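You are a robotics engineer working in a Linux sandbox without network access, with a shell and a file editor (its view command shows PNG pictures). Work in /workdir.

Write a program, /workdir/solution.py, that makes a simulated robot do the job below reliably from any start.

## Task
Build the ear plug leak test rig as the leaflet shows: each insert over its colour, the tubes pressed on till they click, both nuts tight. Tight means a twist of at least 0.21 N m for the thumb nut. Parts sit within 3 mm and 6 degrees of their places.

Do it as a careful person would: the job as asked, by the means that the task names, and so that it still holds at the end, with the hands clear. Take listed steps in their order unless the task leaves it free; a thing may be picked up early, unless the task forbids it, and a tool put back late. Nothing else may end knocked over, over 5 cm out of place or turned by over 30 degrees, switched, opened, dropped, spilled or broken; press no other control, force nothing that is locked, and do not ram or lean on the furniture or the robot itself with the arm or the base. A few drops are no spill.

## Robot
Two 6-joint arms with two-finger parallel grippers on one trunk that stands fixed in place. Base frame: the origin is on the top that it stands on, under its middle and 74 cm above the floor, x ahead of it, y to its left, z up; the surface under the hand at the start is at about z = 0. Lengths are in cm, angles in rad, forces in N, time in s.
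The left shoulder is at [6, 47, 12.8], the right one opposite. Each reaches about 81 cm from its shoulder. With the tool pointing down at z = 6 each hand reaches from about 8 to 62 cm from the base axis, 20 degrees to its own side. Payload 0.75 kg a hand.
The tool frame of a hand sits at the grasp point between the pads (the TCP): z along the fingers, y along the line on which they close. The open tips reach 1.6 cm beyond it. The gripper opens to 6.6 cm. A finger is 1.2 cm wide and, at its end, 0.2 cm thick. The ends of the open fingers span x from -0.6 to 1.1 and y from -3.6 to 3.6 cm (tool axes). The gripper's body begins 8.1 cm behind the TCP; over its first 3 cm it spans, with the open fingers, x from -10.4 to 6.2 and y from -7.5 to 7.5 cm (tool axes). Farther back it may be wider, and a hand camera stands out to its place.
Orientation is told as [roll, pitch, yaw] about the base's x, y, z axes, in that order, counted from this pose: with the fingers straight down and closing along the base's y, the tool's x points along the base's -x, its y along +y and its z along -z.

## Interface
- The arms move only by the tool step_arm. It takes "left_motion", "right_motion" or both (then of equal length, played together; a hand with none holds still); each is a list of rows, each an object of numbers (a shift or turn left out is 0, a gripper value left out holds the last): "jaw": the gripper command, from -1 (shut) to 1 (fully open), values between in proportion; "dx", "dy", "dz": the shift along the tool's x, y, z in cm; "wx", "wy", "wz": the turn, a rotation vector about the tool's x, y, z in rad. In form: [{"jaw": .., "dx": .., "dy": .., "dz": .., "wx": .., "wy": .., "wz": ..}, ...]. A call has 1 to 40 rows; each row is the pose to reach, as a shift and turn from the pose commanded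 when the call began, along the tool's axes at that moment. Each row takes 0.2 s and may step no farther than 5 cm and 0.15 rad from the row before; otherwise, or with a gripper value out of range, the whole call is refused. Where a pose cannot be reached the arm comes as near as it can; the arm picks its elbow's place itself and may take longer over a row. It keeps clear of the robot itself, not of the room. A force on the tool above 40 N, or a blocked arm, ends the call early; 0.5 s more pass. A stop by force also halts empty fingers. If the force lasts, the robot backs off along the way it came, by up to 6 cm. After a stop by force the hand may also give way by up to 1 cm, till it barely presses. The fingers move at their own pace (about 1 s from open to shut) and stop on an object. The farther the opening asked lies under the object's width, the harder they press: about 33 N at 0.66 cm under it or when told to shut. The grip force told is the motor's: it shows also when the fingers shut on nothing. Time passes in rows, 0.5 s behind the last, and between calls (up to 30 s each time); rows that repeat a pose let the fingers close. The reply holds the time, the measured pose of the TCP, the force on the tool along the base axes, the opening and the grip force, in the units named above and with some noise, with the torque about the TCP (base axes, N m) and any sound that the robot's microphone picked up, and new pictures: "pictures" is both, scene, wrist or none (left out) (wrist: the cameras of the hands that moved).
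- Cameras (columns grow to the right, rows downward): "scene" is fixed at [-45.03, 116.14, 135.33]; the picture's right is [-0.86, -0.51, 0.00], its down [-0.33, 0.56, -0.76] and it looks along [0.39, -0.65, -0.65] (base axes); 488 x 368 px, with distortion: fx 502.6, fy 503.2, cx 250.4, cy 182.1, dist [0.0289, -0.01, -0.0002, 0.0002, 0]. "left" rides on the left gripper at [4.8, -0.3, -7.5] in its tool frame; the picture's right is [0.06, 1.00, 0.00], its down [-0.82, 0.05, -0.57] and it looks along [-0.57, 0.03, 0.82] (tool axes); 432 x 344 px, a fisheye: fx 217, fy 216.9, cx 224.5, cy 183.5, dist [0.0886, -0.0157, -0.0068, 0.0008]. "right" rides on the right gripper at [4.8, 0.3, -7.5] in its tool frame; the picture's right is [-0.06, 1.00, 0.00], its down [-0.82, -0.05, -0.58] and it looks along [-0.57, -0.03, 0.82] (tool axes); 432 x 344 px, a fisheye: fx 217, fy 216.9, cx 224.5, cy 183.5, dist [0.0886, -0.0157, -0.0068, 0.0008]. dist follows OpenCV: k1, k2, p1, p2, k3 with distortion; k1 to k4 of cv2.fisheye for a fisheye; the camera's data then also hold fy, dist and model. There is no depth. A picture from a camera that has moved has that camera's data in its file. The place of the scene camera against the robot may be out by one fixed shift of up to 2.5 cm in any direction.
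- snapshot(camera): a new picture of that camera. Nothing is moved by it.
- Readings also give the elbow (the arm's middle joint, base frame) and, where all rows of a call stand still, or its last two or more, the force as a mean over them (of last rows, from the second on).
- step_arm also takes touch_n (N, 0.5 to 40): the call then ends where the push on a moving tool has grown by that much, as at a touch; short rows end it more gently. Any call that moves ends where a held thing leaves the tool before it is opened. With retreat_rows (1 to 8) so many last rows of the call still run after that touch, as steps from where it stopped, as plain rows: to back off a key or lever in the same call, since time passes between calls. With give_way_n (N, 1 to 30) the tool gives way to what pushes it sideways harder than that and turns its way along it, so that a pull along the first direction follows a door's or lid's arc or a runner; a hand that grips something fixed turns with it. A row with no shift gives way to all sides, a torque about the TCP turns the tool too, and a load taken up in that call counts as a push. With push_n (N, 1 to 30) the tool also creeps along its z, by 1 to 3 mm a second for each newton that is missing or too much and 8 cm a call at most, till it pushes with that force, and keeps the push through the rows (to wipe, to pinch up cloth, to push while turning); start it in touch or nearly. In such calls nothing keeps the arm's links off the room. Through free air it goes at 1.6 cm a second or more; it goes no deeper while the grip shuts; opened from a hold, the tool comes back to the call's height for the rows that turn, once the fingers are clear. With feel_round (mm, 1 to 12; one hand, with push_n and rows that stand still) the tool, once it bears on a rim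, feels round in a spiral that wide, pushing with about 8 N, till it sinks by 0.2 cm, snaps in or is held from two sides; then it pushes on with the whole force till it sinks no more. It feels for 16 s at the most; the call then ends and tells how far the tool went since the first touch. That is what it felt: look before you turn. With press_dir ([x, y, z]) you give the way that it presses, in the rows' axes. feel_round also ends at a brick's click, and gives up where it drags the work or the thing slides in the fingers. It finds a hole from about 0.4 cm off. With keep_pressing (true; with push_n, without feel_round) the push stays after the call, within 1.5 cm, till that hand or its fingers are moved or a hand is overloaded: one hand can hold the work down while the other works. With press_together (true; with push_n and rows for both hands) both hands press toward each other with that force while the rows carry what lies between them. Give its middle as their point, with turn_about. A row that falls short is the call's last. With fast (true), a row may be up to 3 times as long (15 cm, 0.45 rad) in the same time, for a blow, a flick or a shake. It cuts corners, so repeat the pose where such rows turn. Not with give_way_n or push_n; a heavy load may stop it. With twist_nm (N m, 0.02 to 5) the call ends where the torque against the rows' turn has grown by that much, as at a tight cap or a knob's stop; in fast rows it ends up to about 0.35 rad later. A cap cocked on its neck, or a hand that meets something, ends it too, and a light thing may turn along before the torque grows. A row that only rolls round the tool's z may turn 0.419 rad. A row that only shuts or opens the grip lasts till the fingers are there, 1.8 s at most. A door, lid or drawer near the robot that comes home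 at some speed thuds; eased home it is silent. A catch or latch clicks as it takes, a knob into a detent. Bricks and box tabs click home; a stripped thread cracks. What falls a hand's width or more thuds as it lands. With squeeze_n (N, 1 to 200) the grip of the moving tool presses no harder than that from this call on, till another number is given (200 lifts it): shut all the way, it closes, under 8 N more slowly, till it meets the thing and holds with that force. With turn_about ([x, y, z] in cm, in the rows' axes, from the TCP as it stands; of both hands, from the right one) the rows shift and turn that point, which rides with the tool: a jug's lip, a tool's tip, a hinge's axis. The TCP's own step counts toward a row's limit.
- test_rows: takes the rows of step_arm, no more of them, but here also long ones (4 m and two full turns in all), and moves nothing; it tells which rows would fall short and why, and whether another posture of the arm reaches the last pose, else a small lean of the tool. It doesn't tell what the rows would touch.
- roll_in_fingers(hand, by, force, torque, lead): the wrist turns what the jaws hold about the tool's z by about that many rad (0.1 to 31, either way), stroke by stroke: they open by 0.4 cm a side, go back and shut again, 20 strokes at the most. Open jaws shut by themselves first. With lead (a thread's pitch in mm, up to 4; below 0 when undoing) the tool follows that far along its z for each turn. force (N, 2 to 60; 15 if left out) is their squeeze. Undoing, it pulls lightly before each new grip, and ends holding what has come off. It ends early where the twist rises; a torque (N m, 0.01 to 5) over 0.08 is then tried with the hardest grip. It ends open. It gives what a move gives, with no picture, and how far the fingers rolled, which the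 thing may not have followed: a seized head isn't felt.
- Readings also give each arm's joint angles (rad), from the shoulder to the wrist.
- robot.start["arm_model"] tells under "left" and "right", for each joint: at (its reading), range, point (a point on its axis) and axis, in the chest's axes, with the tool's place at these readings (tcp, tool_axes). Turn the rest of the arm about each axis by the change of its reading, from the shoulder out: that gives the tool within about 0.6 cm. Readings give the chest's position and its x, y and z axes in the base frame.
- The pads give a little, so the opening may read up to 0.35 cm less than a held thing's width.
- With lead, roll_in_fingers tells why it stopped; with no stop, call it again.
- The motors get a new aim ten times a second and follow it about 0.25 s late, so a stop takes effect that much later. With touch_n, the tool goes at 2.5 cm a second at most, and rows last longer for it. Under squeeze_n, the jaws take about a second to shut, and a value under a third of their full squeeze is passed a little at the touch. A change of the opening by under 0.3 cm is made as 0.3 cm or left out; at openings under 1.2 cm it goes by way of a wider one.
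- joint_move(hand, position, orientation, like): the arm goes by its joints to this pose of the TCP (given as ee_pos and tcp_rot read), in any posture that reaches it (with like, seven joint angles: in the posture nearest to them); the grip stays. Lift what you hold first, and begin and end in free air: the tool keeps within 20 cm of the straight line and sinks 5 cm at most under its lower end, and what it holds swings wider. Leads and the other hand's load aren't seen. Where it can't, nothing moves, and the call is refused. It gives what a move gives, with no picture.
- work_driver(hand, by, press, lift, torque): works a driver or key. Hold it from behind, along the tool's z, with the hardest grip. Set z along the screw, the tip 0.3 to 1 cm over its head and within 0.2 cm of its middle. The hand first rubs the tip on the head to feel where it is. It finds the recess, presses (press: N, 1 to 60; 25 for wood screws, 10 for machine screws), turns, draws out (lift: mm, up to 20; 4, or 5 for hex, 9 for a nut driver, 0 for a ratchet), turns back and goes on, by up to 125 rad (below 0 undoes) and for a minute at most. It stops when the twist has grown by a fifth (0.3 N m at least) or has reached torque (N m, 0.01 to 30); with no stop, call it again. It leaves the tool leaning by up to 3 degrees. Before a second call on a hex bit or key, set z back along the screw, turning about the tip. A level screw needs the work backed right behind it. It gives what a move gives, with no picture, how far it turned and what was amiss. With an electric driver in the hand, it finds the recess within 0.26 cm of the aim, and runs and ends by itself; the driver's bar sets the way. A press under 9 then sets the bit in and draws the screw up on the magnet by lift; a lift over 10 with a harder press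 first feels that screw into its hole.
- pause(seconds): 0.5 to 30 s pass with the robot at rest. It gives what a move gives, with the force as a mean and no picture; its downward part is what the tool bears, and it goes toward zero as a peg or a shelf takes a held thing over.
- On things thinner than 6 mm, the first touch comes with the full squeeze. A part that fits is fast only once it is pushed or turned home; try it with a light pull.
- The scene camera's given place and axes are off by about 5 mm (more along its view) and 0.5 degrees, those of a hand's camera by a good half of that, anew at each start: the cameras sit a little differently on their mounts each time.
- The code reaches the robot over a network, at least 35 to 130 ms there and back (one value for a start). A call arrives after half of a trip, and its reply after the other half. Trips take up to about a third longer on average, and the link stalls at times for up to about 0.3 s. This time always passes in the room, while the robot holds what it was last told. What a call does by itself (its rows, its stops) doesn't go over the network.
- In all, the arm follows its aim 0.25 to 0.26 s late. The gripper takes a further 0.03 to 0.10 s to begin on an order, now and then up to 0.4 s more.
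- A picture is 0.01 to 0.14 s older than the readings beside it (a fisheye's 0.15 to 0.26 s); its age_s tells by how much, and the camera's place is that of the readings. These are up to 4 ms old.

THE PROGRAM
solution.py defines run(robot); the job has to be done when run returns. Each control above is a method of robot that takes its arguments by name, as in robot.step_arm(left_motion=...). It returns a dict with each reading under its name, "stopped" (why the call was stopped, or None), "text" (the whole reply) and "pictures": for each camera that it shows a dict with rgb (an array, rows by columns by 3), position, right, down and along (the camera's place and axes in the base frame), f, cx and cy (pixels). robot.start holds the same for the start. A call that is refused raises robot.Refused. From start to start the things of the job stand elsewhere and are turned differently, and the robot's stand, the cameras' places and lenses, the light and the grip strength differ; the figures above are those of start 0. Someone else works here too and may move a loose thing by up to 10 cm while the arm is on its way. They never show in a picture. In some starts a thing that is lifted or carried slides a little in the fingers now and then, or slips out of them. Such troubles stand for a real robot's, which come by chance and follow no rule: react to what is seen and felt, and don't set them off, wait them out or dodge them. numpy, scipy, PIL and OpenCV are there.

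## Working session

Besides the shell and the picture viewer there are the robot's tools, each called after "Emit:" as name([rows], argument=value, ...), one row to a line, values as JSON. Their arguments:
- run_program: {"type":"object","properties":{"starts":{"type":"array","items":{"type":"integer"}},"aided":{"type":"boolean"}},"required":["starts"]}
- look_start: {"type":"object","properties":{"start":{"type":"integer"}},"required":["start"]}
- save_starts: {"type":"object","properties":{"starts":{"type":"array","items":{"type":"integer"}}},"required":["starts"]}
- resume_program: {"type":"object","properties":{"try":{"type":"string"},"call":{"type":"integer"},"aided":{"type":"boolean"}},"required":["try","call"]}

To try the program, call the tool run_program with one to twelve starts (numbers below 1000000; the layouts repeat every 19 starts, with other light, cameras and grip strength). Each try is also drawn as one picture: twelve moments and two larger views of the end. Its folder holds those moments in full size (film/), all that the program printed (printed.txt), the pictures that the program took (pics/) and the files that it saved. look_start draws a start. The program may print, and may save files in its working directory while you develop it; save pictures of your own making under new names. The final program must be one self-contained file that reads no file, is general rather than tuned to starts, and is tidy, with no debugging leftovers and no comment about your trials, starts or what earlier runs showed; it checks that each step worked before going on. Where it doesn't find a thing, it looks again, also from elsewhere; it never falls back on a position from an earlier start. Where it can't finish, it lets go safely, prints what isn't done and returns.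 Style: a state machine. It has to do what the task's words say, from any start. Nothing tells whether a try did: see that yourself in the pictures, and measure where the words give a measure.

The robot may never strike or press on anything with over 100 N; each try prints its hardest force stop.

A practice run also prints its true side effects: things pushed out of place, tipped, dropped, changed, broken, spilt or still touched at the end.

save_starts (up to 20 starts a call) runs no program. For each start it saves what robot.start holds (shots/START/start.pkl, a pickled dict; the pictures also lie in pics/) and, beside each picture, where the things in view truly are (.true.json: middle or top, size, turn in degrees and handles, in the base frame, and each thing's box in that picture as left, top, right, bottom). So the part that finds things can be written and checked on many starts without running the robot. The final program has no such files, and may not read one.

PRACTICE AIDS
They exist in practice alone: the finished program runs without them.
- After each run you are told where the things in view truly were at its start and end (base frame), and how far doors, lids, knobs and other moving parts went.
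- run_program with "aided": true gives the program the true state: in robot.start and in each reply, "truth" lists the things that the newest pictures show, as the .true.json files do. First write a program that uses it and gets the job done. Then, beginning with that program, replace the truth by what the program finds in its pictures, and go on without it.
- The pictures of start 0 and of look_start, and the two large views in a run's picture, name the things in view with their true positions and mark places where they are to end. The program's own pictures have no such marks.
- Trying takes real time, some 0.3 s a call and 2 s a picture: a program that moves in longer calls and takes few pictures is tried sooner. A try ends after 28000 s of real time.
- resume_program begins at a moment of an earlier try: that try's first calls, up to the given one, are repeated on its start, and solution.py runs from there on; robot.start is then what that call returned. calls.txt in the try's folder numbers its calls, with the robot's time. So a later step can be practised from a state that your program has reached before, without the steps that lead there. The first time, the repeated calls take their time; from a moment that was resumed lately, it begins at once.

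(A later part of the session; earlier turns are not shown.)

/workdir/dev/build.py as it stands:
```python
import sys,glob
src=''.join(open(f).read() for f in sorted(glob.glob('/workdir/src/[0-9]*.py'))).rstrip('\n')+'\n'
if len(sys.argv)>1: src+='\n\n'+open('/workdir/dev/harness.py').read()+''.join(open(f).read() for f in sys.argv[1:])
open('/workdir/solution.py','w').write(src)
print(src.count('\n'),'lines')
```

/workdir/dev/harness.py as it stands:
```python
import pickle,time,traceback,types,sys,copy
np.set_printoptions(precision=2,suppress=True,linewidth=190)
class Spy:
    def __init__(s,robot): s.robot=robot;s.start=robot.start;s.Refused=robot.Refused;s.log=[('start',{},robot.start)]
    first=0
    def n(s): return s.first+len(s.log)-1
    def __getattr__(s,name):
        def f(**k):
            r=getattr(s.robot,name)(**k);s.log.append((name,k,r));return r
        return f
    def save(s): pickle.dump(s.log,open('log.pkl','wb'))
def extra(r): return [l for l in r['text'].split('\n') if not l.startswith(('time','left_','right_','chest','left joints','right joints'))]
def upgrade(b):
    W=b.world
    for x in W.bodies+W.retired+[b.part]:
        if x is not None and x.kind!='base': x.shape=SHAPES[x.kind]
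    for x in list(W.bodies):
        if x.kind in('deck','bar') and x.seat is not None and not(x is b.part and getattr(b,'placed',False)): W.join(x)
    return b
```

```bash
cd /workdir && cat src/70_planning.py
```

```text
# ---------------------------------------------------------------------------------- planning

FREE_AIR = 1.5  # the clearance that fast moves keep
LIFT = 5.5      # how high a part is lifted off the table
UNSEEN = 3.5    # the height of what may lie on the table unnoticed


def grip_at(x, z, tilt, back=0.0):
    """The tool in a part's frame, closing along its y, with a point back from the fingertips at (x, z)."""
    return shift(x=x, z=z) @ turn(y=tilt) @ DOWN @ shift(*(0, 0, back) - FINGERTIP)


def make_grips():
    """The ways to hold each part, with a cost for each."""
    grips = {}
    for kind, tips in (("tray", 1.0), ("deck", 0.15), ("bar", 0.15)):
        grips[kind] = [(abs(tilt) + 0.25 * abs(x), grip_at(x, tips + 0.55 * abs(np.sin(tilt)), tilt))
                       for tilt in np.radians([-40, -30, -20, -14, -7, 0, 10, 20, 30]) for x in (-1.5, -0.75, 0, 0.75, 1.5)]
    grips["insert"] = [(1.5 * abs(tilt), grip_at(0, 1.9 + 0.3 * abs(tilt), tilt, 0.55))
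                       for tilt in np.radians([-40, -25, -12, 0, 12, 25, 40])]
    grips["insert"] += [(2.0, grip_at(0, 1.6, tilt, 0.7)) for tilt in np.radians([-100, -80, -60, 60, 80, 100])]
    grips["tube"] = [(cost, grip_at(0, height, np.radians(tilt), 1.25)) for cost, tilt, height in
                     ((0.5, -58, 5), (0.4, -45, 5.5), (0.3, -33, 6), (2.5, 33, 6), (1.3, 45, 5.5), (0.9, 58, 5))]
    grips["tube"] += [(1 + 0.1 * abs(height - 4), grip_at(0, height, tilt, 1.15))
                      for tilt in np.radians([-90, -79, -68, 68, 79, 90]) for height in (1.8, 4.0, 6.2)]
    grips["nut"] = [(0.0, shift(z=0.4 + FINGERTIP[2]) @ DOWN)]
    grips["nut"] += [(1 + abs(tilt), grip_at(0, min(0.75 + 0.4 * abs(tilt), 1.05), tilt, 0.55))
                     for tilt in np.radians([-80, -45, -34, -17, 17, 34, 45, 80])]
    grips["nut"] += [(cost + 1, shift(z=1.5) @ turn(y=np.pi) @ grip) for cost, grip in grips["nut"]]  # hub up
    return grips


def from_above(tool):
    return tool[2, 2] < -0.45


def open_for(kind):
    return min(WIDTH[kind] + 1.6, FULL_OPENING)


GRIPS = make_grips()
ON_NUT = GRIPS["nut"][:1]
ON_RIM = [(6 * abs(tilt), grip_at(-0.45 * np.sign(tilt), 8.0 + 0.55 * abs(np.sin(tilt)), tilt))
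          for tilt in np.radians([0, -8, 8, -16, 16, -24, 24])]
ROUND = [turn(z=angle) for angle in np.arange(24) * np.pi / 12]
SYMMETRIES = {"tray": ROUND[::12], "deck": ROUND[::12], "bar": ROUND[::12], "insert": ROUND, "nut": ROUND,
              "tube": ROUND + [shift(z=8.0) @ turn(y=np.pi) @ spin for spin in ROUND]}
# What belongs to the robot and stands on the table: the trunk and the feet of the arms.
FIXTURES = [(Shape().rod(0, 4.9, 0, 8.0).rod(-1.5, 4.5, 8.0, 60.0), np.eye(4))]
FIXTURES += [(Shape().rod(0, 11.0, 0, 6.0).rod(0, 7.0, 6.0, 17.0), shift(6.0, y)) for y in (-47.0, 47.0)]


@dataclass
class Station:
    """A place where the tool takes or leaves a part, and the upright way to it from free air."""
    arm: Arm
    grip: np.ndarray      # the tool in the part's frame
    symmetry: np.ndarray  # the turn of the part's frame that the grip is counted in
    height: float
    top: np.ndarray       # the joints at the top of the way
    cost: float

    def tool(self, pose):
        return pose @ self.symmetry @ self.grip


class Space:
    """The distance to the nearest obstacle on a grid, and ways for the arms through it."""

    LOW, HIGH, STEP, CAP = np.array([-24.0, -62.0, -1.0]), np.array([68.0, 62.0, 62.0]), 0.5, 7.0

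    def __init__(self, bodies):
        self.posts = [apply(body.pose, POST_CORES) for body in bodies if body.kind == "base"]  # too thin for the grid
        self.field = np.full(np.rint((self.HIGH - self.LOW) / self.STEP).astype(int), self.CAP, np.float32)
        for shape, pose in FIXTURES + [(body.shape, body.pose) for body in bodies]:
            extent = apply(pose, shape.skin)
            first = np.maximum((extent.min(0) - self.CAP - 2 - self.LOW) / self.STEP, 0).astype(int)
            last = np.minimum((extent.max(0) + self.CAP + 2 - self.LOW) / self.STEP, self.field.shape).astype(int)
            window = tuple(slice(a, max(a, b)) for a, b in zip(first, last))
            cells = np.moveaxis(np.mgrid[window], 0, -1)
            gaps = shape.distance(apply(inv(pose), self.LOW + self.STEP * cells.reshape(-1, 3)))
            self.field[window] = np.minimum(self.field[window], gaps.reshape(cells.shape[:3]))

    def gap(self, points):
        index = np.moveaxis((points - self.LOW) / self.STEP, -1, 0)
        return np.minimum(map_coordinates(self.field, index, order=1, mode="nearest"),
                          np.minimum(self.HIGH[0] - points[..., 0], self.HIGH[1] - abs(points[..., 1])))

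    def clearance(self, arm, joints, opening, load=None, over_table=True):
        """The least gap round the hand, the forearm, the elbow and a load (points in the tool's frame)."""
        links = arm.true_links(joints)
        hand, tips = apply(links[-1], HAND_SKIN), apply(links[-1], fingers(opening).reshape(-1, 3))
        forearm = np.linspace(links[2, :3, 3], links[3, :3, 3], 8)
        low = np.vstack([hand, tips] + ([] if load is None else [apply(links[-1], load)]))
        table = low[:, 2].min() - UNSEEN if over_table else hand[:, 2].min()
        wall = self.HIGH[1] - abs(apply(links[1], UPPER_ARM * (0, 0, 1))[1]) - 8.0
        posts = [norm(np.maximum(abs(apply(inv(links[-1]), cores)[:, None] - HAND_MIDDLES) - HAND_HALVES, 0)).min() - 0.45
                 for cores in self.posts]
        return min(self.gap(low).min(), np.minimum(self.gap(forearm), forearm[:, 2]).min() - 3.2, table, wall, *posts)

    def way_out(self, points):
        """A small level shift that frees a part from what it lies against."""
        shifts = np.vstack([np.zeros(3), ring(0.7, 12), ring(1.4, 12)])
        gaps = self.gap(points + shifts[:, None]).min(1)
        return shifts[np.argmax(np.minimum(gaps, 1.2) - 0.2 * norm(shifts))]

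    def station(self, arm, kind, pose, grip, symmetry, rise, least=0.3):
        """The station for this grip on a part at the pose, or None. The part has to rise by rise at least."""
        tool = pose @ symmetry @ grip
        opening = open_for(kind)
        level = abs(tool[2, 1]) < (0.5 if SHAPES[kind].boxes else 0.135)
        if not (level and from_above(tool)) or apply(tool, fingers(opening))[..., 2].min() < -0.2:
            return None
        load, tightest, strain = apply(inv(symmetry @ grip), SHAPES[kind].skin), self.CAP, 0
        for height in np.r_[0, np.arange(1.0, rise, 1.5), np.arange(rise, 24, 1.5)]:
            joints = arm.joints_for(shift(z=height) @ tool)
            if joints is None:
                return None
            tightest = min(tightest, self.clearance(arm, joints, opening, over_table=False))
            if tightest < least:
                return None
            strain = max(strain, 0.75 - joints[2], 0.5 - joints[4], (abs(joints[[3, 5]]) - (1.3, 2.5)).max())
            if height >= rise and self.clearance(arm, joints, opening, load) >= FREE_AIR:
                cost = 1.0 / min(tightest, 2.5) + 2 * strain + 0.02 * height + 0.1 * abs(joints[5]) + 0.1 * abs(joints[3])
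                return Station(arm, grip, symmetry, height, joints, cost)
        return None

    def best_station(self, arm, kind, pose, grip, rise):
        stations = (self.station(arm, kind, pose, grip, symmetry, rise) for symmetry in SYMMETRIES[kind])
        return min(filter(None, stations), key=lambda station: station.cost, default=None)

    def stations(self, arms, kind, pose, rise, grips):
        """The best station for each arm and grip that has one."""
        found = {}
        for arm, (cost, grip) in itertools.product(arms, grips):
            station = self.best_station(arm, kind, pose, grip, rise)
            if station:
                station.cost += cost / 2
                found[arm, id(grip)] = station
        return found

    def reaches(self, arms, part):
        """Whether some grip takes the part with room to spare."""
        return any(self.station(arm, part.kind, part.pose, grip, symmetry, LIFT, least=0.6)
                   for _, grip in GRIPS[part.kind] for arm in arms for symmetry in SYMMETRIES[part.kind])

    @staticmethod
    def direct(picks, drops):
        """The cheapest pair of stations with the same arm and grip: (cost, pick, drop)."""
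        pairs = [(pick.cost + drops[key].cost, pick, drops[key]) for key, pick in picks.items() if key in drops]
        return min(pairs, key=lambda pair: pair[0], default=(np.inf, None, None))

    def free_spots(self, kind, rests, arms):
        """Poses on the table that are handy for these arms, the roomiest first."""
        spots = []
        for x, y, rest in itertools.product(range(8, 46, 2), range(-30, 31, 2), rests):
            pose = shift(x, y) @ rest
            room = self.gap(apply(pose, SHAPES[kind].skin[::3])).min()
            strain = sum(max(norm(arm.shoulder[:2] - (x, y)) - 42, 0) for arm in arms)
            if room > 1.2:
                spots.append((12 / min(room, 6) + 0.2 * strain + 0.02 * abs(x - 20), pose))
        return [pose for _, pose in sorted(spots, key=lambda spot: spot[0])[:150]]

    def leg(self, kind, stations, pose):
        """The cheapest of the stations together with one of the same grip at the pose: (cost, that station, this one)."""
        return min(((station.cost + other.cost, station, other) for station in stations[:4]
                    if (other := self.best_station(station.arm, kind, pose, station.grip, LIFT))),
                   key=lambda option: option[0], default=None)

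    def relay(self, kind, picks, drops):
        """A spot on the table for the part, as nearly upright as it can be turned, and if possible one from which
        it can go on to the rig: (pick, drop at the spot, its pose there)."""
        def usable(stations, arm):
            return sorted((station for station in stations.values() if station.arm is arm and
                           any(from_above(rests[0] @ symmetry @ station.grip) for symmetry in SYMMETRIES[kind])),
                          key=lambda station: station.cost)

        for rests in resting_poses(kind):
            options = []
            for giver, taker in itertools.product(*[dict.fromkeys(arm for arm, _ in ends) for ends in (picks, drops or picks)]):
                givers, takers, served = usable(picks, giver), usable(drops, taker), 0
                for pose in self.free_spots(kind, rests, [giver, taker]) if givers else []:
                    if served < 6 and (first := self.leg(kind, givers, pose)):
                        second = self.leg(kind, takers, pose)
                        options.append((first[0] + (second[0] if second else 100), first[1], first[2], pose))
                        served += second is not None or not takers
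            if options:
                return min(options, key=lambda option: option[0])[1:]
        raise Setback("there is no spot to set the part down")

    def headroom(self, arm, opening, load):
        """How far the hand has to rise to be in free air, as far as it can."""
        tool, reached = arm.tool(arm.joints), 0.0
        for height in np.arange(0, 24.0):
            joints = arm.joints_for(shift(z=height) @ tool, margin=0)
            if joints is None:
                break
            reached = height
            if self.clearance(arm, joints, opening, load) >= FREE_AIR:
                break
        return reached

    def lookouts(self, arm, target, load, lowest):
        """Joints from which the camera has the target in sight, from different sides, the easiest first."""
        found, bearing = [], (0, -0.2, 1) if load is None else (0.7, -0.45, 1)  # clear of the fingers and the load
        for yaw in np.arange(12) * np.pi / 6:
            for rise, pitch in ((0, -0.25), (6, -0.25), (0, 0.15), (6, 0.15), (12, -0.1), (9, 0.4)):
                tool = pointing_down((0, 0, 0), yaw, pitch)
                camera = tool @ arm.mount()
                ray = camera[:3, :3] @ bearing
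                eye = target - ray * (lowest + rise - target[2]) / -ray[2]
                joints = arm.joints_for(shift(*eye - camera[:3, 3]) @ tool, margin=0.15)
                if (joints is not None and self.gap(np.linspace(target, eye, 16)[4:]).min() > 0.5
                        and self.clearance(arm, joints, FULL_OPENING, load) > FREE_AIR + 1):
                    found.append((0.1 * rise + abs(joints - arm.joints) @ (1, 1, 1, 0.5, 0.5, 0.3), joints))
                    break
        return sorted(found, key=lambda lookout: lookout[0])

    def passable(self, arm, start, goal, opening, load, margin):
        reach = abs(goal - start) @ (60, 60, 50, 25, 27, 13) + 1e-6
        share = 0.0
        while share < 1:
            spare = self.clearance(arm, start + share * (goal - start), opening, load) - margin
            if spare < 0:
                return False
            share += (1.5 * spare + 1.0) / reach
        return True

    def route(self, arm, start, goal, opening, load=None):
        """Joint waypoints from start to goal, by a road map whose legs are checked as they are needed."""
        ends = [min(FREE_AIR - 0.2, 0.8 * self.clearance(arm, joints, opening, load) - 0.1) for joints in (start, goal)]
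        nodes, rng, checked = [start, goal], np.random.default_rng(0), {}
        for size in (2, 30, 90):
            for _ in range(40 * size):
                if len(nodes) >= size:
                    break
                share = rng.choice([0, 1, rng.random()])
                near = arm.tool(start + share * (goal - start) + rng.normal(size=6) * 0.004 * size * rng.random())
                offset = rng.normal(size=3) * (0.2 * size * rng.random(), 0.2 * size * rng.random(), 0)
                joints = arm.joints_for(shift(*offset + (0, 0, rng.uniform(0, max(28 - near[2, 3], 3)))) @ near)
                if joints is not None and self.clearance(arm, joints, opening, load) > FREE_AIR + 0.5:
                    nodes.append(joints)
            scaled = np.array(nodes) * (45, 45, 35, 15, 15, 6)
            lengths = norm(scaled[:, None] - scaled) + 3.0
            while True:
                for leg, free in checked.items():
                    lengths[leg] = lengths[leg[::-1]] = lengths[leg] if free else np.inf
                before = dijkstra(lengths, indices=1, return_predecessors=True)[1]
                if before[0] < 0:
                    break
                way = [0]
                while way[-1] != 1:
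                    way.append(before[way[-1]])
                for a, b in zip(way, way[1:]):
                    if (a, b) not in checked:
                        margin = min([FREE_AIR] + [ends[k] for k in (a, b) if k < 2])
                        checked[a, b] = self.passable(arm, nodes[a], nodes[b], opening, load, margin)
                    if not checked[a, b]:
                        break
                else:
                    return [nodes[k] for k in way[1:]]
        raise Setback("there is no free way for the arm")
```

```bash
cd /workdir && cat src/80_builder.py | head -420
```

```text
# ------------------------------------------------------------------------------------ the job

@dataclass(eq=False)
class Step:
    """One part's way into the rig."""
    verb: str
    kind: str
    tone: str
    seat: np.ndarray  # its pose on the base
    ledges: tuple     # the heights above that at which it may catch on a rim
    torque: float = 0  # for a nut that is on its post already: how tight it is to be made, in N m

    def __str__(self):
        name = f"{self.tone} insert" if self.kind == "insert" else self.kind
        return f"{self.verb} the {name} at x = {self.seat[0, 3]:.1f}"


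# Torques as the wrist reads them, with 0.03 N m of its own friction: the aim for a nut, and the least that will do.
TIGHT, JUST_TIGHT = 0.31, 0.26
INSERTS = [Step("fit", "insert", colour, shift(x=x, z=5.6), (1.0,)) for colour, x in LABELS.items()]
TUBES = [Step("fit", "tube", "grey", shift(x=x, z=8.0), (0.9,)) for x in LABELS.values()]
STEPS = [Step("fit", "tray", "grey", shift(z=BASE_TOP), (0.6,)),
         Step("fit", "deck", "grey", shift(z=5.6), (POST_TOP - 5.6, THREAD_END - 5.6)),
         *INSERTS,
         # A jolt may throw a bare insert out of its hole, so each is checked again before its tube goes on.
         *(step for insert, tube in zip(INSERTS, TUBES) for step in (replace(insert, verb="check"), tube)),
         Step("fit", "bar", "grey", shift(z=15.8), (POST_TOP - 15.8, THREAD_END - 15.8)),
         *(Step("fit", "nut", "brass", shift(x=x, z=NUT_START), (POST_TOP - NUT_START,)) for x in POSTS),
         *(Step("tighten", "nut", "brass", shift(x=x, z=NUT_END), (), torque)
           for x, torque in zip(POSTS[::-1] * 2, (0.11, TIGHT, TIGHT)))]
PLATES = ("deck", "bar")
FEET = {kind: np.array([[-x, 0, 0], [x, 0, 0]]) for kind, x in (("tray", 7.8), ("deck", POSTS[1]), ("bar", POSTS[1]))}
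PECKS = np.vstack([np.zeros((2, 3)), ring(0.09, 5), np.zeros(3), ring(0.19, 8)])[:, :2]
# Tool poses of the left arm from which its camera sees the table: position, yaw, pitch.
SURVEY = [((36, 32, 27), 0.0, -0.15), ((18, 28, 27), -0.2, -0.3), ((17, 9, 27), -0.5, -0.15), ((22, 7, 27), 0.1, 0.35),
          ((31, 9, 27), -0.3, 0.0), ((31, 13, 26), -1.5, 0.3), ((39, 17, 27), -2.2, 0.2), ((44, 20, 28), -0.7, 0.1)]
PARKING = ((30, 44, 28), 0.0, 0.0)
SEARCH_TARGETS = np.array([(x, y, 0) for x in (4, 22, 40) for y in (-36, -12, 12, 36)])
STROKE = 5.0       # of the wrist, on a nut
POST_REACH = 50.0  # from a shoulder: how far out an upright hand works on a nut with ease
TOWS = np.vstack([np.zeros(3)] + [ring(radius, 16) for radius in (1.2, 2.4, 3.6)])
MAX_SETBACKS = 10  # for one step


def mirrored(arm, position, yaw, pitch):
    return pointing_down(np.multiply(position, (1, arm.side, 1)), yaw * arm.side, pitch)


class Builder:
    """The state machine. Each state is a method that gives the next state."""

    def __init__(self, robot):
        self.link = Link(robot)
        self.arms = [Arm(name, self.link) for name in ("left", "right")]
        self.arm = self.arms[0]                   # the arm at work; the other one is parked
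        self.world = World(self.arms)
        self.todo, self.setbacks = list(STEPS), 0
        self.chosen = []                          # the arms and grips that this step has tried
        self.space = Space([])
        self.table_colour = self.view = None
        self.part = self.pick = self.drop = None  # the part at hand, and where it is taken and left
        self.spot = None                          # its place on the table, if it goes there first
        self.grip = self.pinch = None             # the tool in the held part's frame: last seen, and as taken
        self.grip_seen, self.grip_tries = False, 0
        self.aside = np.zeros(2)                  # from the seat as reckoned to the seat as last seen

    def run(self):
        state = self.survey
        while state:
            try:
                state = state()
            except Setback as setback:
                state = self.after(setback)
        print("Not done: " + "; ".join(map(str, self.todo)) if self.todo else "The rig is built.")

    def after(self, setback):
        print(f"Setback{f' ({self.step})' if self.todo else ''}: {setback}")
        self.setbacks += 1
        if self.setbacks <= MAX_SETBACKS:
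            return self.recover
        return {1: self.give_up, 2: self.give_up, 3: self.set_down_here}.get(self.setbacks - MAX_SETBACKS)

    @property
    def step(self):
        return self.todo[0]

    def load(self):
        return None if self.grip is None else apply(inv(self.grip), self.part.shape.skin)

    def holding(self):
        return abs(self.arm.opening - WIDTH[self.part.kind] + 0.15) < 0.45

    def place(self):
        return shift(*self.aside) @ self.world.base.pose @ self.step.seat if self.spot is None else self.spot

    def goal(self):
        """The tool's pose with the part in its next place."""
        return self.place() @ self.drop.symmetry @ self.grip

    # -- moving

    def travel(self, goal):
        self.arm.glide(self.space.route(self.arm, self.arm.joints, goal, self.arm.opening, self.load()))

    def park(self):
        goal = self.arm.joints_for(mirrored(self.arm, *PARKING))
        if abs(self.arm.joints - goal).max() > 0.15:
            self.travel(goal)

    def engage(self, arm):
        if arm is not self.arm:
            self.park()
            self.arm = arm

    def withdraw(self):
        """Straight up into free air."""
        arm = self.arm
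        arm.anchor()
        height = self.space.headroom(arm, arm.opening, self.load())
        if height:
            arm.straight(shift(z=height) @ arm.tool(arm.joints), 0.4)

    # -- looking

    def take_view(self):
        self.view = View(self.arm, self.arm.rest(5, picture=True))
        if self.table_colour is not None:
            self.view.classify(self.table_colour)
        return self.view

    def look(self):
        """Takes a picture, measures what the hand holds and checks the table. Gives the things it showed."""
        view, world = self.take_view(), self.world
        if self.grip is not None:
            self.measure_grip(view)
        shown = world.update(view)
        if world.base in shown and self.todo:
            self.aside = ((world.base_as_seen(view) - world.base.pose) @ self.step.seat)[:2, 3]
        return shown

    def look_at(self, target, rank, lowest=22.0):
        """Looks at a point from the easiest side, or from another one for a higher rank."""
        arms = self.arms if self.grip is None else [self.arm]
        options = [(cost + (arm is not self.arm), arm, joints) for arm in arms
                   for cost, joints in self.space.lookouts(arm, target, self.load(), lowest)]
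        if not options:
            return []
        _, arm, joints = sorted(options, key=lambda option: option[0])[2 * rank % len(options)]
        self.engage(arm)
        self.travel(joints)
        if self.grip is None:
            arm.set_opening(FULL_OPENING, 4)
        return self.look()

    def measure_grip(self, view):
        """Fits the held part as it was pinched, or farther afield where that shows clearly better: it may slide."""
        to_camera, held = inv(view.arm.mount()), inv(self.pinch)
        centred = shift(held[0, 3], 0, held[2, 3]) @ turn(y=np.arctan2(held[0, 2], held[2, 2]))
        blockers = [(body.shape, inv(view.camera()) @ body.pose) for body in self.world.bodies]

        def fit_near(swing, slack, doubt):
            guess = shift(z=1.0) @ turn(y=swing) @ shift(z=-1.0) @ centred
            return Fitter(view.between_fingers(), self.part.shape, self.part.tone, to_camera @ guess,
                          to_camera @ shift(z=1.0), (0.01, slack, 0.01, doubt, 0.05, doubt), blockers).run()

        tight, loose = (0.01, 0.02) if self.part.kind == "nut" else (0.02, 0.1)
        fit = fit_near(0, tight, 0.05)
        for enough, swings, slack, doubt in ((0.85, [0], loose, 0.3), (0.6, spread(-0.8, 0.8, 0.2), 0.1, 0.7)):
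            if fit.matched < enough or not fit.plausible():
                other = max((fit_near(swing, slack, doubt) for swing in swings), key=Fit.merit)
                if other.beats(fit):
                    fit, self.pinch = other, inv(view.arm.mount() @ other.pose)
        self.grip_seen = fit.plausible()
        if self.grip_seen:
            self.grip = inv(view.arm.mount() @ fit.pose)
        view.loads = [(self.part.shape, to_camera @ inv(self.grip))]

    def insist_on_grip(self):
        if not (self.grip_seen and self.holding()):
            raise Setback("the part does not show in the hand")

    def vantage(self, near):
        """Joints close to the pose from which the camera sees much of the base past the load."""
        arm, options = self.arm, []
        for radius, lift in itertools.product((0, 5, 10, 15), (0, 4)):
            for offset in ring(radius, 8 if radius else 1):
                joints = arm.joints_for(shift(*offset + (0, 0, lift)) @ near)
                if joints is not None and self.space.clearance(arm, joints, arm.opening, self.load()) >= FREE_AIR:
                    fitter = self.world.fitter(self.view, self.world.base, camera=arm.tool(joints) @ arm.mount())
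                    options.append((min(len(fitter.edges(fitter.guess).points), 220) - 4 * (radius + lift), joints))
        return max(options, key=lambda option: option[0], default=(0, self.drop.top))[1]

    # -- states: finding things

    def survey(self):
        """Sweeps both cameras over the table; from other angles after a setback."""
        views, veer = [], 0.35 * np.sin(2 * self.setbacks)
        for arm in self.arms:
            x, y, _ = arm.tool(arm.joints)[:3, 3]
            if abs(y) < 20:
                arm.glide(arm.path([pointing_down((x - 2, y + 3 * arm.side, 26))]))
            arm.glide(arm.path([mirrored(arm, *PARKING)]), jaw=1)
        for self.arm in self.arms:
            for position, yaw, pitch in SURVEY:
                self.arm.glide(self.arm.path([mirrored(self.arm, position, yaw + veer, pitch)]))
                views.append(self.take_view())
            self.arm.glide(self.arm.path([mirrored(self.arm, *PARKING)]))
        self.table_colour = np.median(np.vstack([view.colour[:140][view.clear[:140]][::7] for view in views]), axis=0)
        for view in views:
            view.classify(self.table_colour)
        self.world.find_base(views)
        if self.world.base is None:
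            raise Setback("the base is nowhere to be seen")
        self.world.resight(views)
        self.world.detect(views, self.world.unfound)
        for arm in self.arms:
            arm.mount_doubt = 8
        for view in views:
            view.clear = view.clear_of_fingers()
        self.world.resight(views)
        return self.plan

    def missing(self):
        """The parts that are not found, the one that is needed now first."""
        parts = [item for item in self.world.unfound if item[0] in WIDTH]
        return sorted(parts, key=lambda item: item != (self.step.kind, self.step.tone))

    def search(self):
        """Looks for a missing part: where it was last, from several sides, and then all over the table."""
        world, wanted, views = self.world, self.missing()[0], [self.view]
        self.space = Space(world.bodies)
        last = world.last_seen.get(wanted, world.base.centre) * (1, 1, 0)
        targets = [(last, rank + self.setbacks) for rank in range(3)]
        targets += [(target, 0) for target in sorted(SEARCH_TARGETS, key=lambda target: norm(target - last))]
        for target, rank in targets:
            self.look_at(target, rank)
            views.append(self.view)
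            for part in world.detect(views[-3:], [wanted], fallen=True):
                if self.inspect(part):
                    return self.plan
                views.clear()
        raise Setback(f"the {wanted[1]} {wanted[0]} is nowhere to be seen")

    def inspect(self, part):
        """Looks closely from three sides at what seems to be the part. Gives it as it lies, or None."""
        views, self.space = [], Space(self.world.bodies)
        self.world.bodies.remove(part)
        self.world.unfound.append((part.kind, part.tone))
        for rank in range(3):
            self.look_at(part.centre, rank, lowest=16.0 if part.kind in TIPPED else 22.0)
            views.append(self.view)
        return self.world.recognise(views, Body(part.kind, part.tone, part.pose, fallen=True))

    def find_rig(self):
        """Looks for the base from several sides, with the part in the hand."""
        for rank in range(5):
            self.world.refind_base(self.view)
            self.space = Space(self.world.bodies)
            if self.world.base in self.look_at(self.world.base.centre, rank):
                return self.arrive
        raise Setback("the base is nowhere to be seen")

    # -- states: bringing a part to its place

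    def step_for(self, part):
        return next(step for step in self.todo if (step.kind, step.tone) == (part.kind, part.tone))

    def space_without(self, part, steps=()):
        """The room round a part, once these steps are done."""
        to_come = [Body(step.kind, step.tone, self.world.base.pose @ step.seat) for step in steps]
        return Space([body for body in self.world.bodies if body is not part] + to_come)

    def picks(self, space, part):
        return space.stations(self.arms, part.kind, part.pose, LIFT, GRIPS[part.kind])

    def drops(self, space, step, grips=None):
        place = self.world.base.pose @ step.seat
        return space.stations(self.arms, step.kind, place, step.ledges[0] + 1.0, grips or GRIPS[step.kind])

    def plan(self):
        """Decides what is to be done next for the step at hand."""
        if not self.todo:
            return self.finish
        if self.grip is not None:
            return self.reroute
        if seated := self.world.seated(self.step.kind, self.step.seat):
            self.part = seated
            return self.tighten if self.step.torque else self.check
        if self.missing() and (self.setbacks < 2 or not self.world.loose(self.step.kind, self.step.tone)):
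            return self.search
        return self.look_ahead if self.step.kind in ("deck", "tube", "bar") and self.setbacks < 2 else self.choose

    def look_ahead(self):
        """Moves a part that is needed later to a free spot, if the growing rig would put it out of reach."""
        for part in self.world.bodies:
            if part.kind in WIDTH and part.seat is None and norm((part.centre - self.world.base.centre)[:2]) < 25:
                step = self.step_for(part)
                later = self.space_without(part, self.todo[:self.todo.index(step)])
                if step is not self.step and not later.reaches(self.arms, part):
                    self.part, self.space = part, self.space_without(part)
                    if len(self.chosen) < 4 and (picks := self.picks(self.space, part)):
                        self.pick, self.drop, self.spot = later.relay(part.kind, picks, self.drops(later, step))
                        return self.approach
        return self.choose

    def choose(self):
        """Chooses a part, an arm and a grip; and a spot on the way, if no one grip serves both ends."""
        plans = []
        for part in self.world.loose(self.step.kind, self.step.tone):
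            space = self.space_without(part)
            picks, drops = self.picks(space, part), self.drops(space, self.step)
            for key in picks:
                picks[key].cost += 2 * self.chosen.count(key) * (self.setbacks > 1)
            plans.append((space.direct(picks, drops), part, space, picks, drops))
        (_, self.pick, self.drop), self.part, self.space, picks, drops = min(plans, key=lambda plan: (plan[0][0], not plan[3]))
        self.spot = None
        if not picks or not drops or len(self.chosen) > 2 * MAX_SETBACKS:
            raise Setback("no grip brings the part to its place")
        if self.pick is None:
            self.pick, self.drop, self.spot = self.space.relay(self.step.kind, picks, drops)
        return self.approach

    def reroute(self):
        """Finds a way on for the part as it now sits in the hand: to the rig, or to the table for a fresh grip."""
        self.space, self.spot, step = Space(self.world.bodies), None, self.step_for(self.part)
        self.grip_tries += 1
        self.drop = self.drops(self.space, step, [(0, self.grip)]).get((self.arm, id(self.grip)))
        if self.drop is None or step is not self.step or not (self.grip_seen and self.holding()) or self.grip_tries > 3:
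            self.choose_spot(self.drops(self.space, step))
        return self.carry

    def choose_spot(self, drops):
        held = {(self.arm, id(self.grip)): Station(self.arm, self.grip, np.eye(4), 0, self.arm.joints, 0)}
        _, self.drop, self.spot = self.space.relay(self.part.kind, held, drops)

    def approach(self):
        self.chosen.append((self.pick.arm, id(self.pick.grip)))
        self.engage(self.pick.arm)
        before = self.part.pose
        self.travel(self.pick.top)
        self.arm.set_opening(FULL_OPENING, 3)
        shown = self.look()
        if self.part in self.world.bodies and self.part not in shown:
            self.world.lose(self.part)
        if self.part not in shown or norm(untwist(inv(before) @ self.part.pose)[3:]) > 0.6:
            raise Setback("the part is not where it was")
        return self.grasp

    def grasp(self):
        arm, tool, opening = self.arm, self.pick.tool(self.part.pose), open_for(self.part.kind)
        arm.straight(shift(z=self.pick.height) @ tool, 1.0, jaw=jaw_for(opening))
        for height in (3.0, 1.0, 0.35, 0.0):
            arm.straight(shift(z=height) @ tool, 0.5)
        arm.set_opening(0, 8)
        if not self.holding():
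            arm.set_opening(opening)
            self.world.lose(self.part)
            raise Setback("the fingers did not close on the part")
        self.world.remove(self.part)
        self.grip = self.pinch = inv(self.part.pose @ self.pick.symmetry) @ arm.tool(arm.joints)
        self.grip_tries, self.link.clicked = 0, False
        aside = self.space.way_out(apply(self.part.pose, self.part.shape.skin))
        if aside.any():
            arm.straight(shift(*aside[:2], 0.4) @ tool, 0.3)
        arm.straight(shift(*aside[:2], self.pick.height) @ tool, 1.0)
        self.look()
        self.insist_on_grip()
        return self.carry

    def carry(self):
        if self.spot is None:
            self.travel(self.vantage(self.arm.tool(self.drop.top)))
            if self.world.base not in self.look():
                return self.find_rig
        return self.arrive

    def arrive(self):
        arm = self.arm
        for arrived in (False, True):
            slid = untwist(inv(self.drop.grip) @ self.grip)
            if norm(slid[:3]) > 0.12 or norm(slid[3:]) > 0.8 or norm((arm.tool(self.drop.top) - self.goal())[:2, 3]) > 1.5:
                raise Setback("the part has slid in the fingers, or its place has moved")
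            if not arrived:
                joints = arm.joints_for(shift(z=self.drop.height) @ self.goal(), margin=0)
                self.travel(self.drop.top if joints is None else joints)
                self.look()
        return self.seat

    def misses(self, offset=(0, 0)):
        """From where each foot of the held part is to stand to where it is."""
        feet = apply(inv(self.grip), FEET.get(self.part.kind, np.zeros((1, 3))))
        return apply(self.arm.tool(self.arm.joints), feet) - apply(shift(*offset) @ self.goal(), feet)

    def height(self):
        return self.misses()[:, 2].mean()

    def move_to(self, height, step=0.2, **options):
        self.arm.straight(shift(z=height) @ self.goal(), step, **options)

    def hover(self, height, offset=(0, 0)):
        for _ in range(6):
            self.arm.nudge(shift(*offset, height) @ self.goal())
            if norm((self.misses(offset) - (0, 0, height)) * (1, 1, 0.4)).max() < 0.05:
                break

    def peck(self, ledge, attempt):
        """Comes straight down on a rim from just above it; a little to the side on later attempts."""
        offset = PECKS[attempt]
        self.hover(ledge + 0.2, offset)
        for depth in (-0.05, 0.1, 0.3, 0.45)[:3 if self.part.kind in PLATES else 4]:
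            self.arm.nudge(shift(*offset, ledge - depth) @ self.goal(), learn=depth < 0.2)

    def ease_on(self, ledge, attempt):
        """The same as a peck, but in one slow move, which does not jolt the loose inserts."""
        if attempt:
            self.move_to(ledge + 0.5)
        self.hover(ledge + 0.4, PECKS[attempt])
        self.arm.straight(shift(*PECKS[attempt], ledge - 0.45) @ self.goal(), 0.1, learn=False)

    def tip_in(self, ledge, attempt):
```

```bash
cd /workdir && sed -n 420,700p src/80_builder.py
```

```text
    def tip_in(self, ledge, attempt):
        """Dips one side of a plate's holes past the step on the posts, slides up to them and levels it."""
        side, along, place = (-1) ** attempt, (0, 0.06, -0.06)[attempt // 2 % 3], self.place()
        for roll, across, depth in ((0.035, -0.08, -0.2), (0.035, -0.08, 0.15), (0.03, 0.12, 0.25), (0, 0.05, 0.35)):
            pose = place @ shift(along, side * across, ledge - depth) @ turn(x=side * roll) @ inv(place) @ self.goal()
            self.arm.straight(pose, 0.1 if across < 0 else 0.03, learn=depth < 0)

    def feel_past(self, ledge, way):
        """Lowers the part past a rim that may catch it."""
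        self.move_to(ledge + 0.6, 0.6)
        for attempt in range(len(PECKS)):
            way(ledge, attempt)
            self.look()
            self.insist_on_grip()
            if self.misses()[:, 2].max() < ledge - (0.11 if self.part.kind in PLATES else 0.22):
                return
        raise Setback("the part does not go in")

    def lower(self):
        """Takes the part down to its place or the table; a plate that tilts and jams is measured and levelled."""
        for _ in range(3):
            for height in spread(0, max(self.height(), 0.01), 1.0)[-2::-1]:
                self.move_to(max(height, 0.05), learn=height > 0)
                if self.height() > height + 0.4:
                    break
            else:
                return
            if self.spot is not None:
                return
            self.look()
            self.move_to(self.height() + 0.3)
        raise Setback("the part is blocked")

    def seat(self):
        if self.spot is None:
            self.insist_on_grip()
            ways = [self.ease_on] if self.part.kind in ("insert", "tube") else [self.peck, self.tip_in]
            for ledge, way in zip(self.step.ledges, ways):
                self.feel_past(ledge, way)
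        self.lower()
        return self.tow if self.spot is None and self.step.kind == "deck" else self.release

    def overreach(self, base_pose):
        posts = apply(base_pose, FEET["deck"])[:, :2]
        return max(min(norm(arm.root()[:2, 3] - post) for arm in self.arms) - POST_REACH for post in posts)

    def tow(self):
        """Slides the rig a little by its deck, if an upright hand could not reach over both posts otherwise."""
        world, base = self.world, self.world.base
        others = Space([body for body in world.bodies if body is not base and body.seat is None])
        for way in sorted(TOWS, key=lambda way: 3 * max(self.overreach(shift(*way) @ base.pose), 0) + norm(way)):
            if not way.any():
                break
            swept = apply(base.pose, base.shape.skin) + np.outer((0.3, 0.6, 1), way)[:, None]
            if others.gap(swept).min() > 0.5 and others.station(self.arm, "deck", shift(*way) @ self.place(), self.grip,
                                                                self.drop.symmetry, self.drop.height):
                world.forget(base)
                world.move_rig(shift(*way) @ base.pose)
                self.move_to(0.05, 0.15, learn=False)
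                break
        return self.release

    def note_left(self):
        """The part is out of the hand, and taken to be in its next place."""
        part = self.part
        part.pose, part.fallen, self.grip = self.place() @ self.drop.symmetry, False, None
        part.seat = self.step.seat @ self.drop.symmetry if self.spot is None else None
        self.world.bodies.append(part)

    def release(self):
        goal = self.goal()
        self.arm.let_go(WIDTH[self.part.kind])
        self.note_left()
        self.arm.straight(shift(z=self.drop.height) @ goal, 0.8)
        self.arm.set_opening(open_for(self.part.kind), 2)
        self.look()
        return self.plan

    def fit_part(self):
        """The pose of the part on the rig in the newest picture, or None: as reckoned, unless another shows better."""
        fit = self.world.fitter(self.view, self.part, 0.1).run()
        if fit.matched < 0.85:
            other = self.world.fitter(self.view, self.part, 0.7, 0.07).run()
            fit = other if other.beats(fit) else fit
        return self.view.camera() @ fit.pose if fit.plausible() else None

    def check(self):
        """Looks whether the part stands in its place; from other sides too before it is taken up again."""
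        part, self.space, elsewhere = self.part, Space(self.world.bodies), None
        for rank in range(5):
            if rank:
                self.look_at(part.centre, rank - 1)
            pose = self.fit_part()
            if pose is not None and part.is_near(pose):
                return {"tube": self.press, "nut": self.run_down}.get(part.kind, self.advance)
            elsewhere = elsewhere if pose is None else pose
        part.seat = None
        if elsewhere is None:
            self.world.lose(part)
        else:
            part.pose, part.fallen = elsewhere, True
        raise Setback("the part is not in its place")

    def advance(self):
        if self.todo.pop(0).kind in PLATES:
            self.world.join(self.part)
        self.setbacks, self.chosen = 0, []
        return self.plan

    # -- states: making parts fast

    def take_station(self, grips, rise):
        """Brings the better arm over the part that stands on the rig."""
        stations = self.space_without(self.part).stations(self.arms, self.part.kind, self.part.pose, rise, grips).values()
        if not stations:
            raise Setback("no arm reaches the part on the rig")
        self.pick = min(stations, key=lambda station: station.cost + 0.3 * (station.arm is not self.arm))
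        self.engage(self.pick.arm)
        self.travel(self.pick.top)

    def sight_part(self):
        """Looks at the part on the rig; gives the way from its middle as reckoned to its middle as seen."""
        self.look()
        pose = self.fit_part()
        return np.zeros(3) if pose is None else apply(pose, self.part.shape.skin.mean(0)) - self.part.centre

    def press(self):
        """Sets both fingertips on the tube's rim and pushes, harder and harder, till it clicks."""
        if self.link.clicked:
            return self.advance
        self.take_station(ON_RIM, 3.0)
        arm, tool = self.arm, shift(*self.sight_part()[:2]) @ self.pick.tool(self.part.pose)
        arm.set_opening(2.55)
        arm.straight(shift(z=1.0) @ tool, 0.5)
        for height in (0.5, 0.3, 0.3):
            arm.nudge(shift(z=height) @ tool)
        force = 0
        while force < 60 and not self.link.clicked and arm.tool(arm.joints)[2, 3] > tool[2, 3] - 0.8:
            arm.push(tool, force, force := force + 3)
        while force > 0:
            arm.push(tool, force, force := max(force - 6, 0))
        arm.nudge(shift(z=0.3) @ arm.tool(arm.joints))
        arm.straight(shift(z=self.pick.height) @ tool, 0.8)
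        if not self.link.clicked:
            raise Setback("the tube does not click")
        self.part.seat = shift(z=-0.2) @ self.part.seat
        arm.set_opening(FULL_OPENING, 3)
        self.look()
        return self.advance

    def sink_nut(self, way):
        self.part.seat = shift(z=-way) @ self.part.seat
        self.world.move_rig(self.world.base.pose)

    def regrip_nut(self, squeeze):
        """Opens, winds the wrist back, centres and shuts on the nut; tells how much higher than reckoned it shows."""
        arm = self.arm
        arm.set_opening(open_for("nut"), 3)
        arm.spin(-arm.spun - STROKE / 2, 0.4)
        aside = self.sight_part()
        middle, tool = self.part.pose[:3, 3] + (*aside[:2], self.pick.grip[2, 3]), arm.tool(arm.joints)
        tool = pointing_down(middle, np.arctan2(-tool[1, 0], -tool[0, 0]))
        if norm(middle - arm.tool(arm.joints)[:3, 3]) > 0.5:
            arm.straight(tool, 0.3)
        for _ in range(5):
            if norm((middle - arm.tool(arm.joints)[:3, 3]) * (1, 1, 0.5)) > 0.05:
                arm.nudge(tool)
        arm.aim = arm.joints
        arm.set_opening(0, 6, squeeze)
        if not self.holding():
            self.leave_nut()
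            raise Setback("the fingers did not close on the nut")
        return aside[2]

    def turn_nut(self, angle, speed):
        self.sink_nut(LEAD * angle)
        self.arm.spin(angle, speed)

    def leave_nut(self):
        self.arm.let_go(WIDTH["nut"])
        self.withdraw()

    def run_down(self):
        """Spins the nut down to just above the bar: one nut that pressed on it alone would tip it."""
        self.take_station(ON_NUT, 1.5)
        lags = [0, 0]
        for _ in range(16):
            left = (self.part.seat[2, 3] - NUT_END - 0.04) / LEAD
            if left < 1:
                self.leave_nut()
                return self.advance
            lags.append(self.regrip_nut(12))
            if min(lags[-3:]) > 0.25:
                self.sink_nut(-0.2)
                lags.append(0)
            self.turn_nut(min(left, STROKE), 0.3)
        self.leave_nut()
        raise Setback("the nut does not go down its thread")

    def tighten(self):
        """Turns the nut on in small steps till two readings in a row show the torque; regrips where the pads slip."""
        self.take_station(ON_NUT, 1.5)
        arm, wanted = self.arm, self.step.torque
        for _ in range(4):
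            self.regrip_nut(200)
            torques, start = [0, 0], arm.tool(arm.joints)[:3, 3]
            while arm.spun < STROKE / 2:
                self.turn_nut(0.07 if torques[-1] < 0.2 else 0.04, 0.04)
                torques.append(arm.torque)
                if min(torques[-2:]) > wanted:
                    self.leave_nut()
                    return self.advance
                if arm.opening < 2.68 or norm(arm.tool(arm.joints)[:3, 3] - start) > 0.35:
                    wanted = min(wanted, max(wanted - 0.025, JUST_TIGHT))
                    break
        self.leave_nut()
        raise Setback("the nut does not get tight")

    # -- states: trouble and the end

    def get_clear(self):
        """Notes it if the hand has lost its part, and takes the hand into free air."""
        arm = self.arm
        arm.anchor()
        if self.grip is not None and arm.opening < 1.2:
            if self.spot is None and norm(self.misses()[:, :2]).max() < 0.4:
                self.note_left()
            else:
                self.part.pose, self.grip = arm.tool(arm.joints) @ inv(self.grip), None
                self.world.lose(self.part)
        if self.grip is None and arm.squeezing:
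            arm.let_go(WIDTH[self.part.kind])
        self.withdraw()

    def recover(self):
        """Gets the hand clear and takes stock."""
        if self.world.base is None:
            return self.survey
        self.get_clear()
        if self.grip is None:
            self.arm.set_opening(FULL_OPENING)
        self.look()
        return self.plan

    def give_up(self):
        """Sets down on the table what the hand still holds."""
        self.get_clear()
        if self.grip is not None:
            self.space = Space(self.world.bodies)
            self.choose_spot({})
            self.travel(self.drop.top)
            self.lower()
            self.release()
        return self.finish

    def set_down_here(self):
        """The last resort: sinks straight down till the part bears on something, and lets go."""
        arm = self.arm
        arm.anchor()
        if self.grip is not None:
            tool = arm.tool(arm.joints)
            points = apply(tool, self.load())
            depth = next(depth for depth in np.arange(0, 60, 0.1)
                         if points[:, 2].min() < depth or self.space.gap(points - (0, 0, depth)).min() < 0)
            self.grip = None
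            try:
                arm.straight(shift(z=-depth) @ tool, 0.3)
            finally:
                arm.let_go(WIDTH[self.part.kind])
            self.withdraw()

    def finish(self):
        self.park()


def run(robot):
    Builder(robot).run()
```

```bash
cd /workdir && python dev/build.py dev/dbg.py dev/e3.py && wc -l solution.py && cat dev/e3.py && cat dev/dbg.py
```

```text
2215 lines
2215 solution.py
def run(robot):
    b=Debug(robot);drive(b,b.survey,quiet=True)
def rd(a,name): return np.array(a.link.readings[f"{a.name}_{name}"])
Arm.read=rd
def overlay(b,view,name,extra=(),k=2):
    o=cv2.resize(view.lens['rgb'][...,::-1],None,fx=k,fy=k,interpolation=cv2.INTER_CUBIC);C=inv(view.camera())
    items=[(x.shape,C@x.pose,(0,0,255)) for x in b.world.bodies]+[(s,p,(255,0,255)) for s,p in list(view.loads)+list(extra)]
    for i,(s,p,col) in enumerate(items):
        f=Fitter(view,s,'grey',p,p,np.ones(6),[(a,c) for j,(a,c,_) in enumerate(items) if j!=i])
        for u in f.edges(p).pixels: cv2.circle(o,tuple((((u+.5)*k-.5)*16).astype(int)),10,col,-1,cv2.LINE_AA,4)
    cv2.putText(o,name,(4,16),0,0.6,(0,255,255),1);cv2.imwrite(name+'.jpg',o)
_call=Link.call
def call(l,name,**k):
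    r=_call(l,name,**k)
    if r['stopped'] or extra(r): print('   #%d %s'%(l.robot.n(),name),r['stopped'] or '',*extra(r))
    return r
Link.call=call
_straight=Arm.straight
def straight(a,pose,step,**k):
    _straight(a,pose,step,**k);M=a.tool(a.joints)
    if Debug.verbose: print('   #%d z %.2f err'%(a.link.robot.n(),pose[2,3]),((M-pose)[:3,3]*10).round(1),'F',a.read('force'),'w',a.opening)
Arm.straight=straight
_push=Arm.push
def push(a,pose,f0,f):
    c=a.link.clicked;_push(a,pose,f0,f)
    if Debug.pushes or c!=a.link.clicked: print('   push',f,((a.tool(a.joints)-pose)[:3,3]*10).round(1),a.read('force'),a.opening)
Arm.push=push
_turn=Builder.turn_nut
def turn_nut(b,angle,speed):
    _turn(b,angle,speed);print('%.2f'%b.arm.torque,end=' ')
Builder.turn_nut=turn_nut
def register():
    m=types.ModuleType(__name__);m.__dict__.update(globals());sys.modules[__name__]=m
class Debug(Builder):
    verbose=False;pushes=False
    def __init__(s,robot):
        s.spy=Spy(robot);super().__init__(s.spy);s.t0=time.time()
    def n(s): return s.spy.n()
    def dump(s,state):
        register();keep=(s.spy,s.space,s.view);s.spy=s.link.robot=s.space=None
        if keep[2] is not None: s.view=copy.copy(s.view);s.view.slopes=s.view.colour=s.view.ridges=None
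        try: pickle.dump((s,state,keep[0].n()),open('state%03d.pkl'%keep[0].n(),'wb'))
        finally: s.spy,s.space,s.view=keep;s.link.robot=s.spy
    @staticmethod
    def resume(robot,path):
        register();s,state,n=pickle.load(open(path,'rb'));s.spy=s.link.robot=Spy(robot);s.spy.first=n;s.t0=time.time()
        fresh=Builder(s.spy)
        if 'arm' not in s.__dict__: s.arm=s.pick.arm
        for k,v in fresh.__dict__.items(): s.__dict__.setdefault(k,v)
        for k,v in fresh.world.__dict__.items(): s.world.__dict__.setdefault(k,v)
        for x in s.world.bodies+s.world.retired+[s.part]:
            if x is not None and x.kind!="base": x.shape=SHAPES[x.kind]
        s.todo=STEPS[len(STEPS)-len(s.todo):] if not s.todo or 'verb' in s.todo[0].__dict__ else STEPS[STEPS.index([t for t in STEPS if t.verb!='check'][-len(s.todo)]):]
        s.space=Space([x for x in s.world.bodies if x is not s.part])
        if s.view is not None:
            v=s.view;w=View(v.arm,{**s.link.readings,'pictures':{v.arm.name:v.lens}});v.arm.mounts.pop();v.slopes,v.colour=w.slopes,w.colour;v.classify(s.table_colour)
        return s,getattr(s,state)
    def look(s):
        g=s.grip;P=s.world.base.pose if s.world.base else None;old=list(s.world.bodies)
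        try: shown=super().look()
        finally: overlay(s,s.view,'v%03d'%s.n())
        d=untwist(inv(P)@s.world.base.pose)
        gd=None if g is None else untwist(g@inv(s.grip))*np.r_[[57.3]*3,[10]*3]
        print('   #%d look'%s.n(),''.join('B' if x.kind=='base' else x.kind[0] for x in shown),*(['base d %.1f %.1f %.1f'%(d[3]*10,d[4]*10,np.degrees(d[2]))] if norm(d[3:])>0.03 else []),*(['grip d',gd.round(1)] if g is not None and abs(gd).max()>0.8 else []),*(['UNSEEN'] if g is not None and not s.grip_seen else []),*(['miss',(s.misses()*[10,10,1]).round(2).tolist(),'Fz',s.arm.read('force')[2]] if g is not None and s.drop and norm(s.misses()[0,:2])<1 else []),*['GONE '+x.kind for x in old if x not in s.world.bodies])
        return shown
def drive(b,state,stop=lambda b,st:False,quiet=False):
    out=sys.stdout;notes=[]
    if quiet: sys.stdout=open('log.txt','w',buffering=1)
    try:
        while state:
            b.dump(state.__name__)
            if stop(b,state): break
            print('#%d t%.0f/%.0f %s %s'%(b.n(),b.link.readings['time'],time.time()-b.t0,state.__name__,b.step if b.todo else ''),flush=True)
            st=state
            try: state=state()
            except Setback as e: notes.append('#%d %s %s: %s'%(b.n(),st.__name__,b.step.kind if b.todo else '',str(e)[:70]));print('SETBACK',end=' ');state=b.after(e);continue
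            if state==b.approach or st==b.reroute: print('   ',b.drop.arm.name,b.part.centre,'cost %.1f %.1f'%(b.pick.cost,b.drop.cost),'tilt %.0f'%np.degrees(np.arctan2(-b.drop.grip[0,2],-b.drop.grip[2,2])),'h',b.pick.height,b.drop.height,'' if b.spot is None else b.spot[:2,3])
            if st==b.survey: print('   unfound',b.world.unfound)
    except Exception: print(traceback.format_exc()[-1200:]);notes.append(traceback.format_exc()[-500:])
    finally:
        b.spy.save();sys.stdout=out
        if quiet: print('left',len(b.todo),'real %.0f s'%(time.time()-b.t0));print('\n'.join([x for k,x in enumerate(notes) if k==0 or x.split(' ',1)[1]!=notes[k-1].split(' ',1)[1]][:14]))
def tilt_of(p): return np.degrees(np.arccos(np.clip(p[2,2],-1,1)))
_recognise=World.recognise
def recognise(w,views,guess):
    T=[];_s=w.sight
    def sight(v,body,*a): T.append(body);return _s(v,body,*a)
    w.sight=sight
    try: r=_recognise(w,views,guess)
    finally: del w.sight
    if guess.fallen:
        e={}
        for t in T: k=int(round(tilt_of(t.pose)));e[k]=max(e.get(k,0),int(t.evidence()))
        print('   recognise',guess.kind,guess.centre,e,None if r is None else (r.centre,'tilt %.0f'%tilt_of(r.pose),len(r.sightings)))
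    return r
World.recognise=recognise
```

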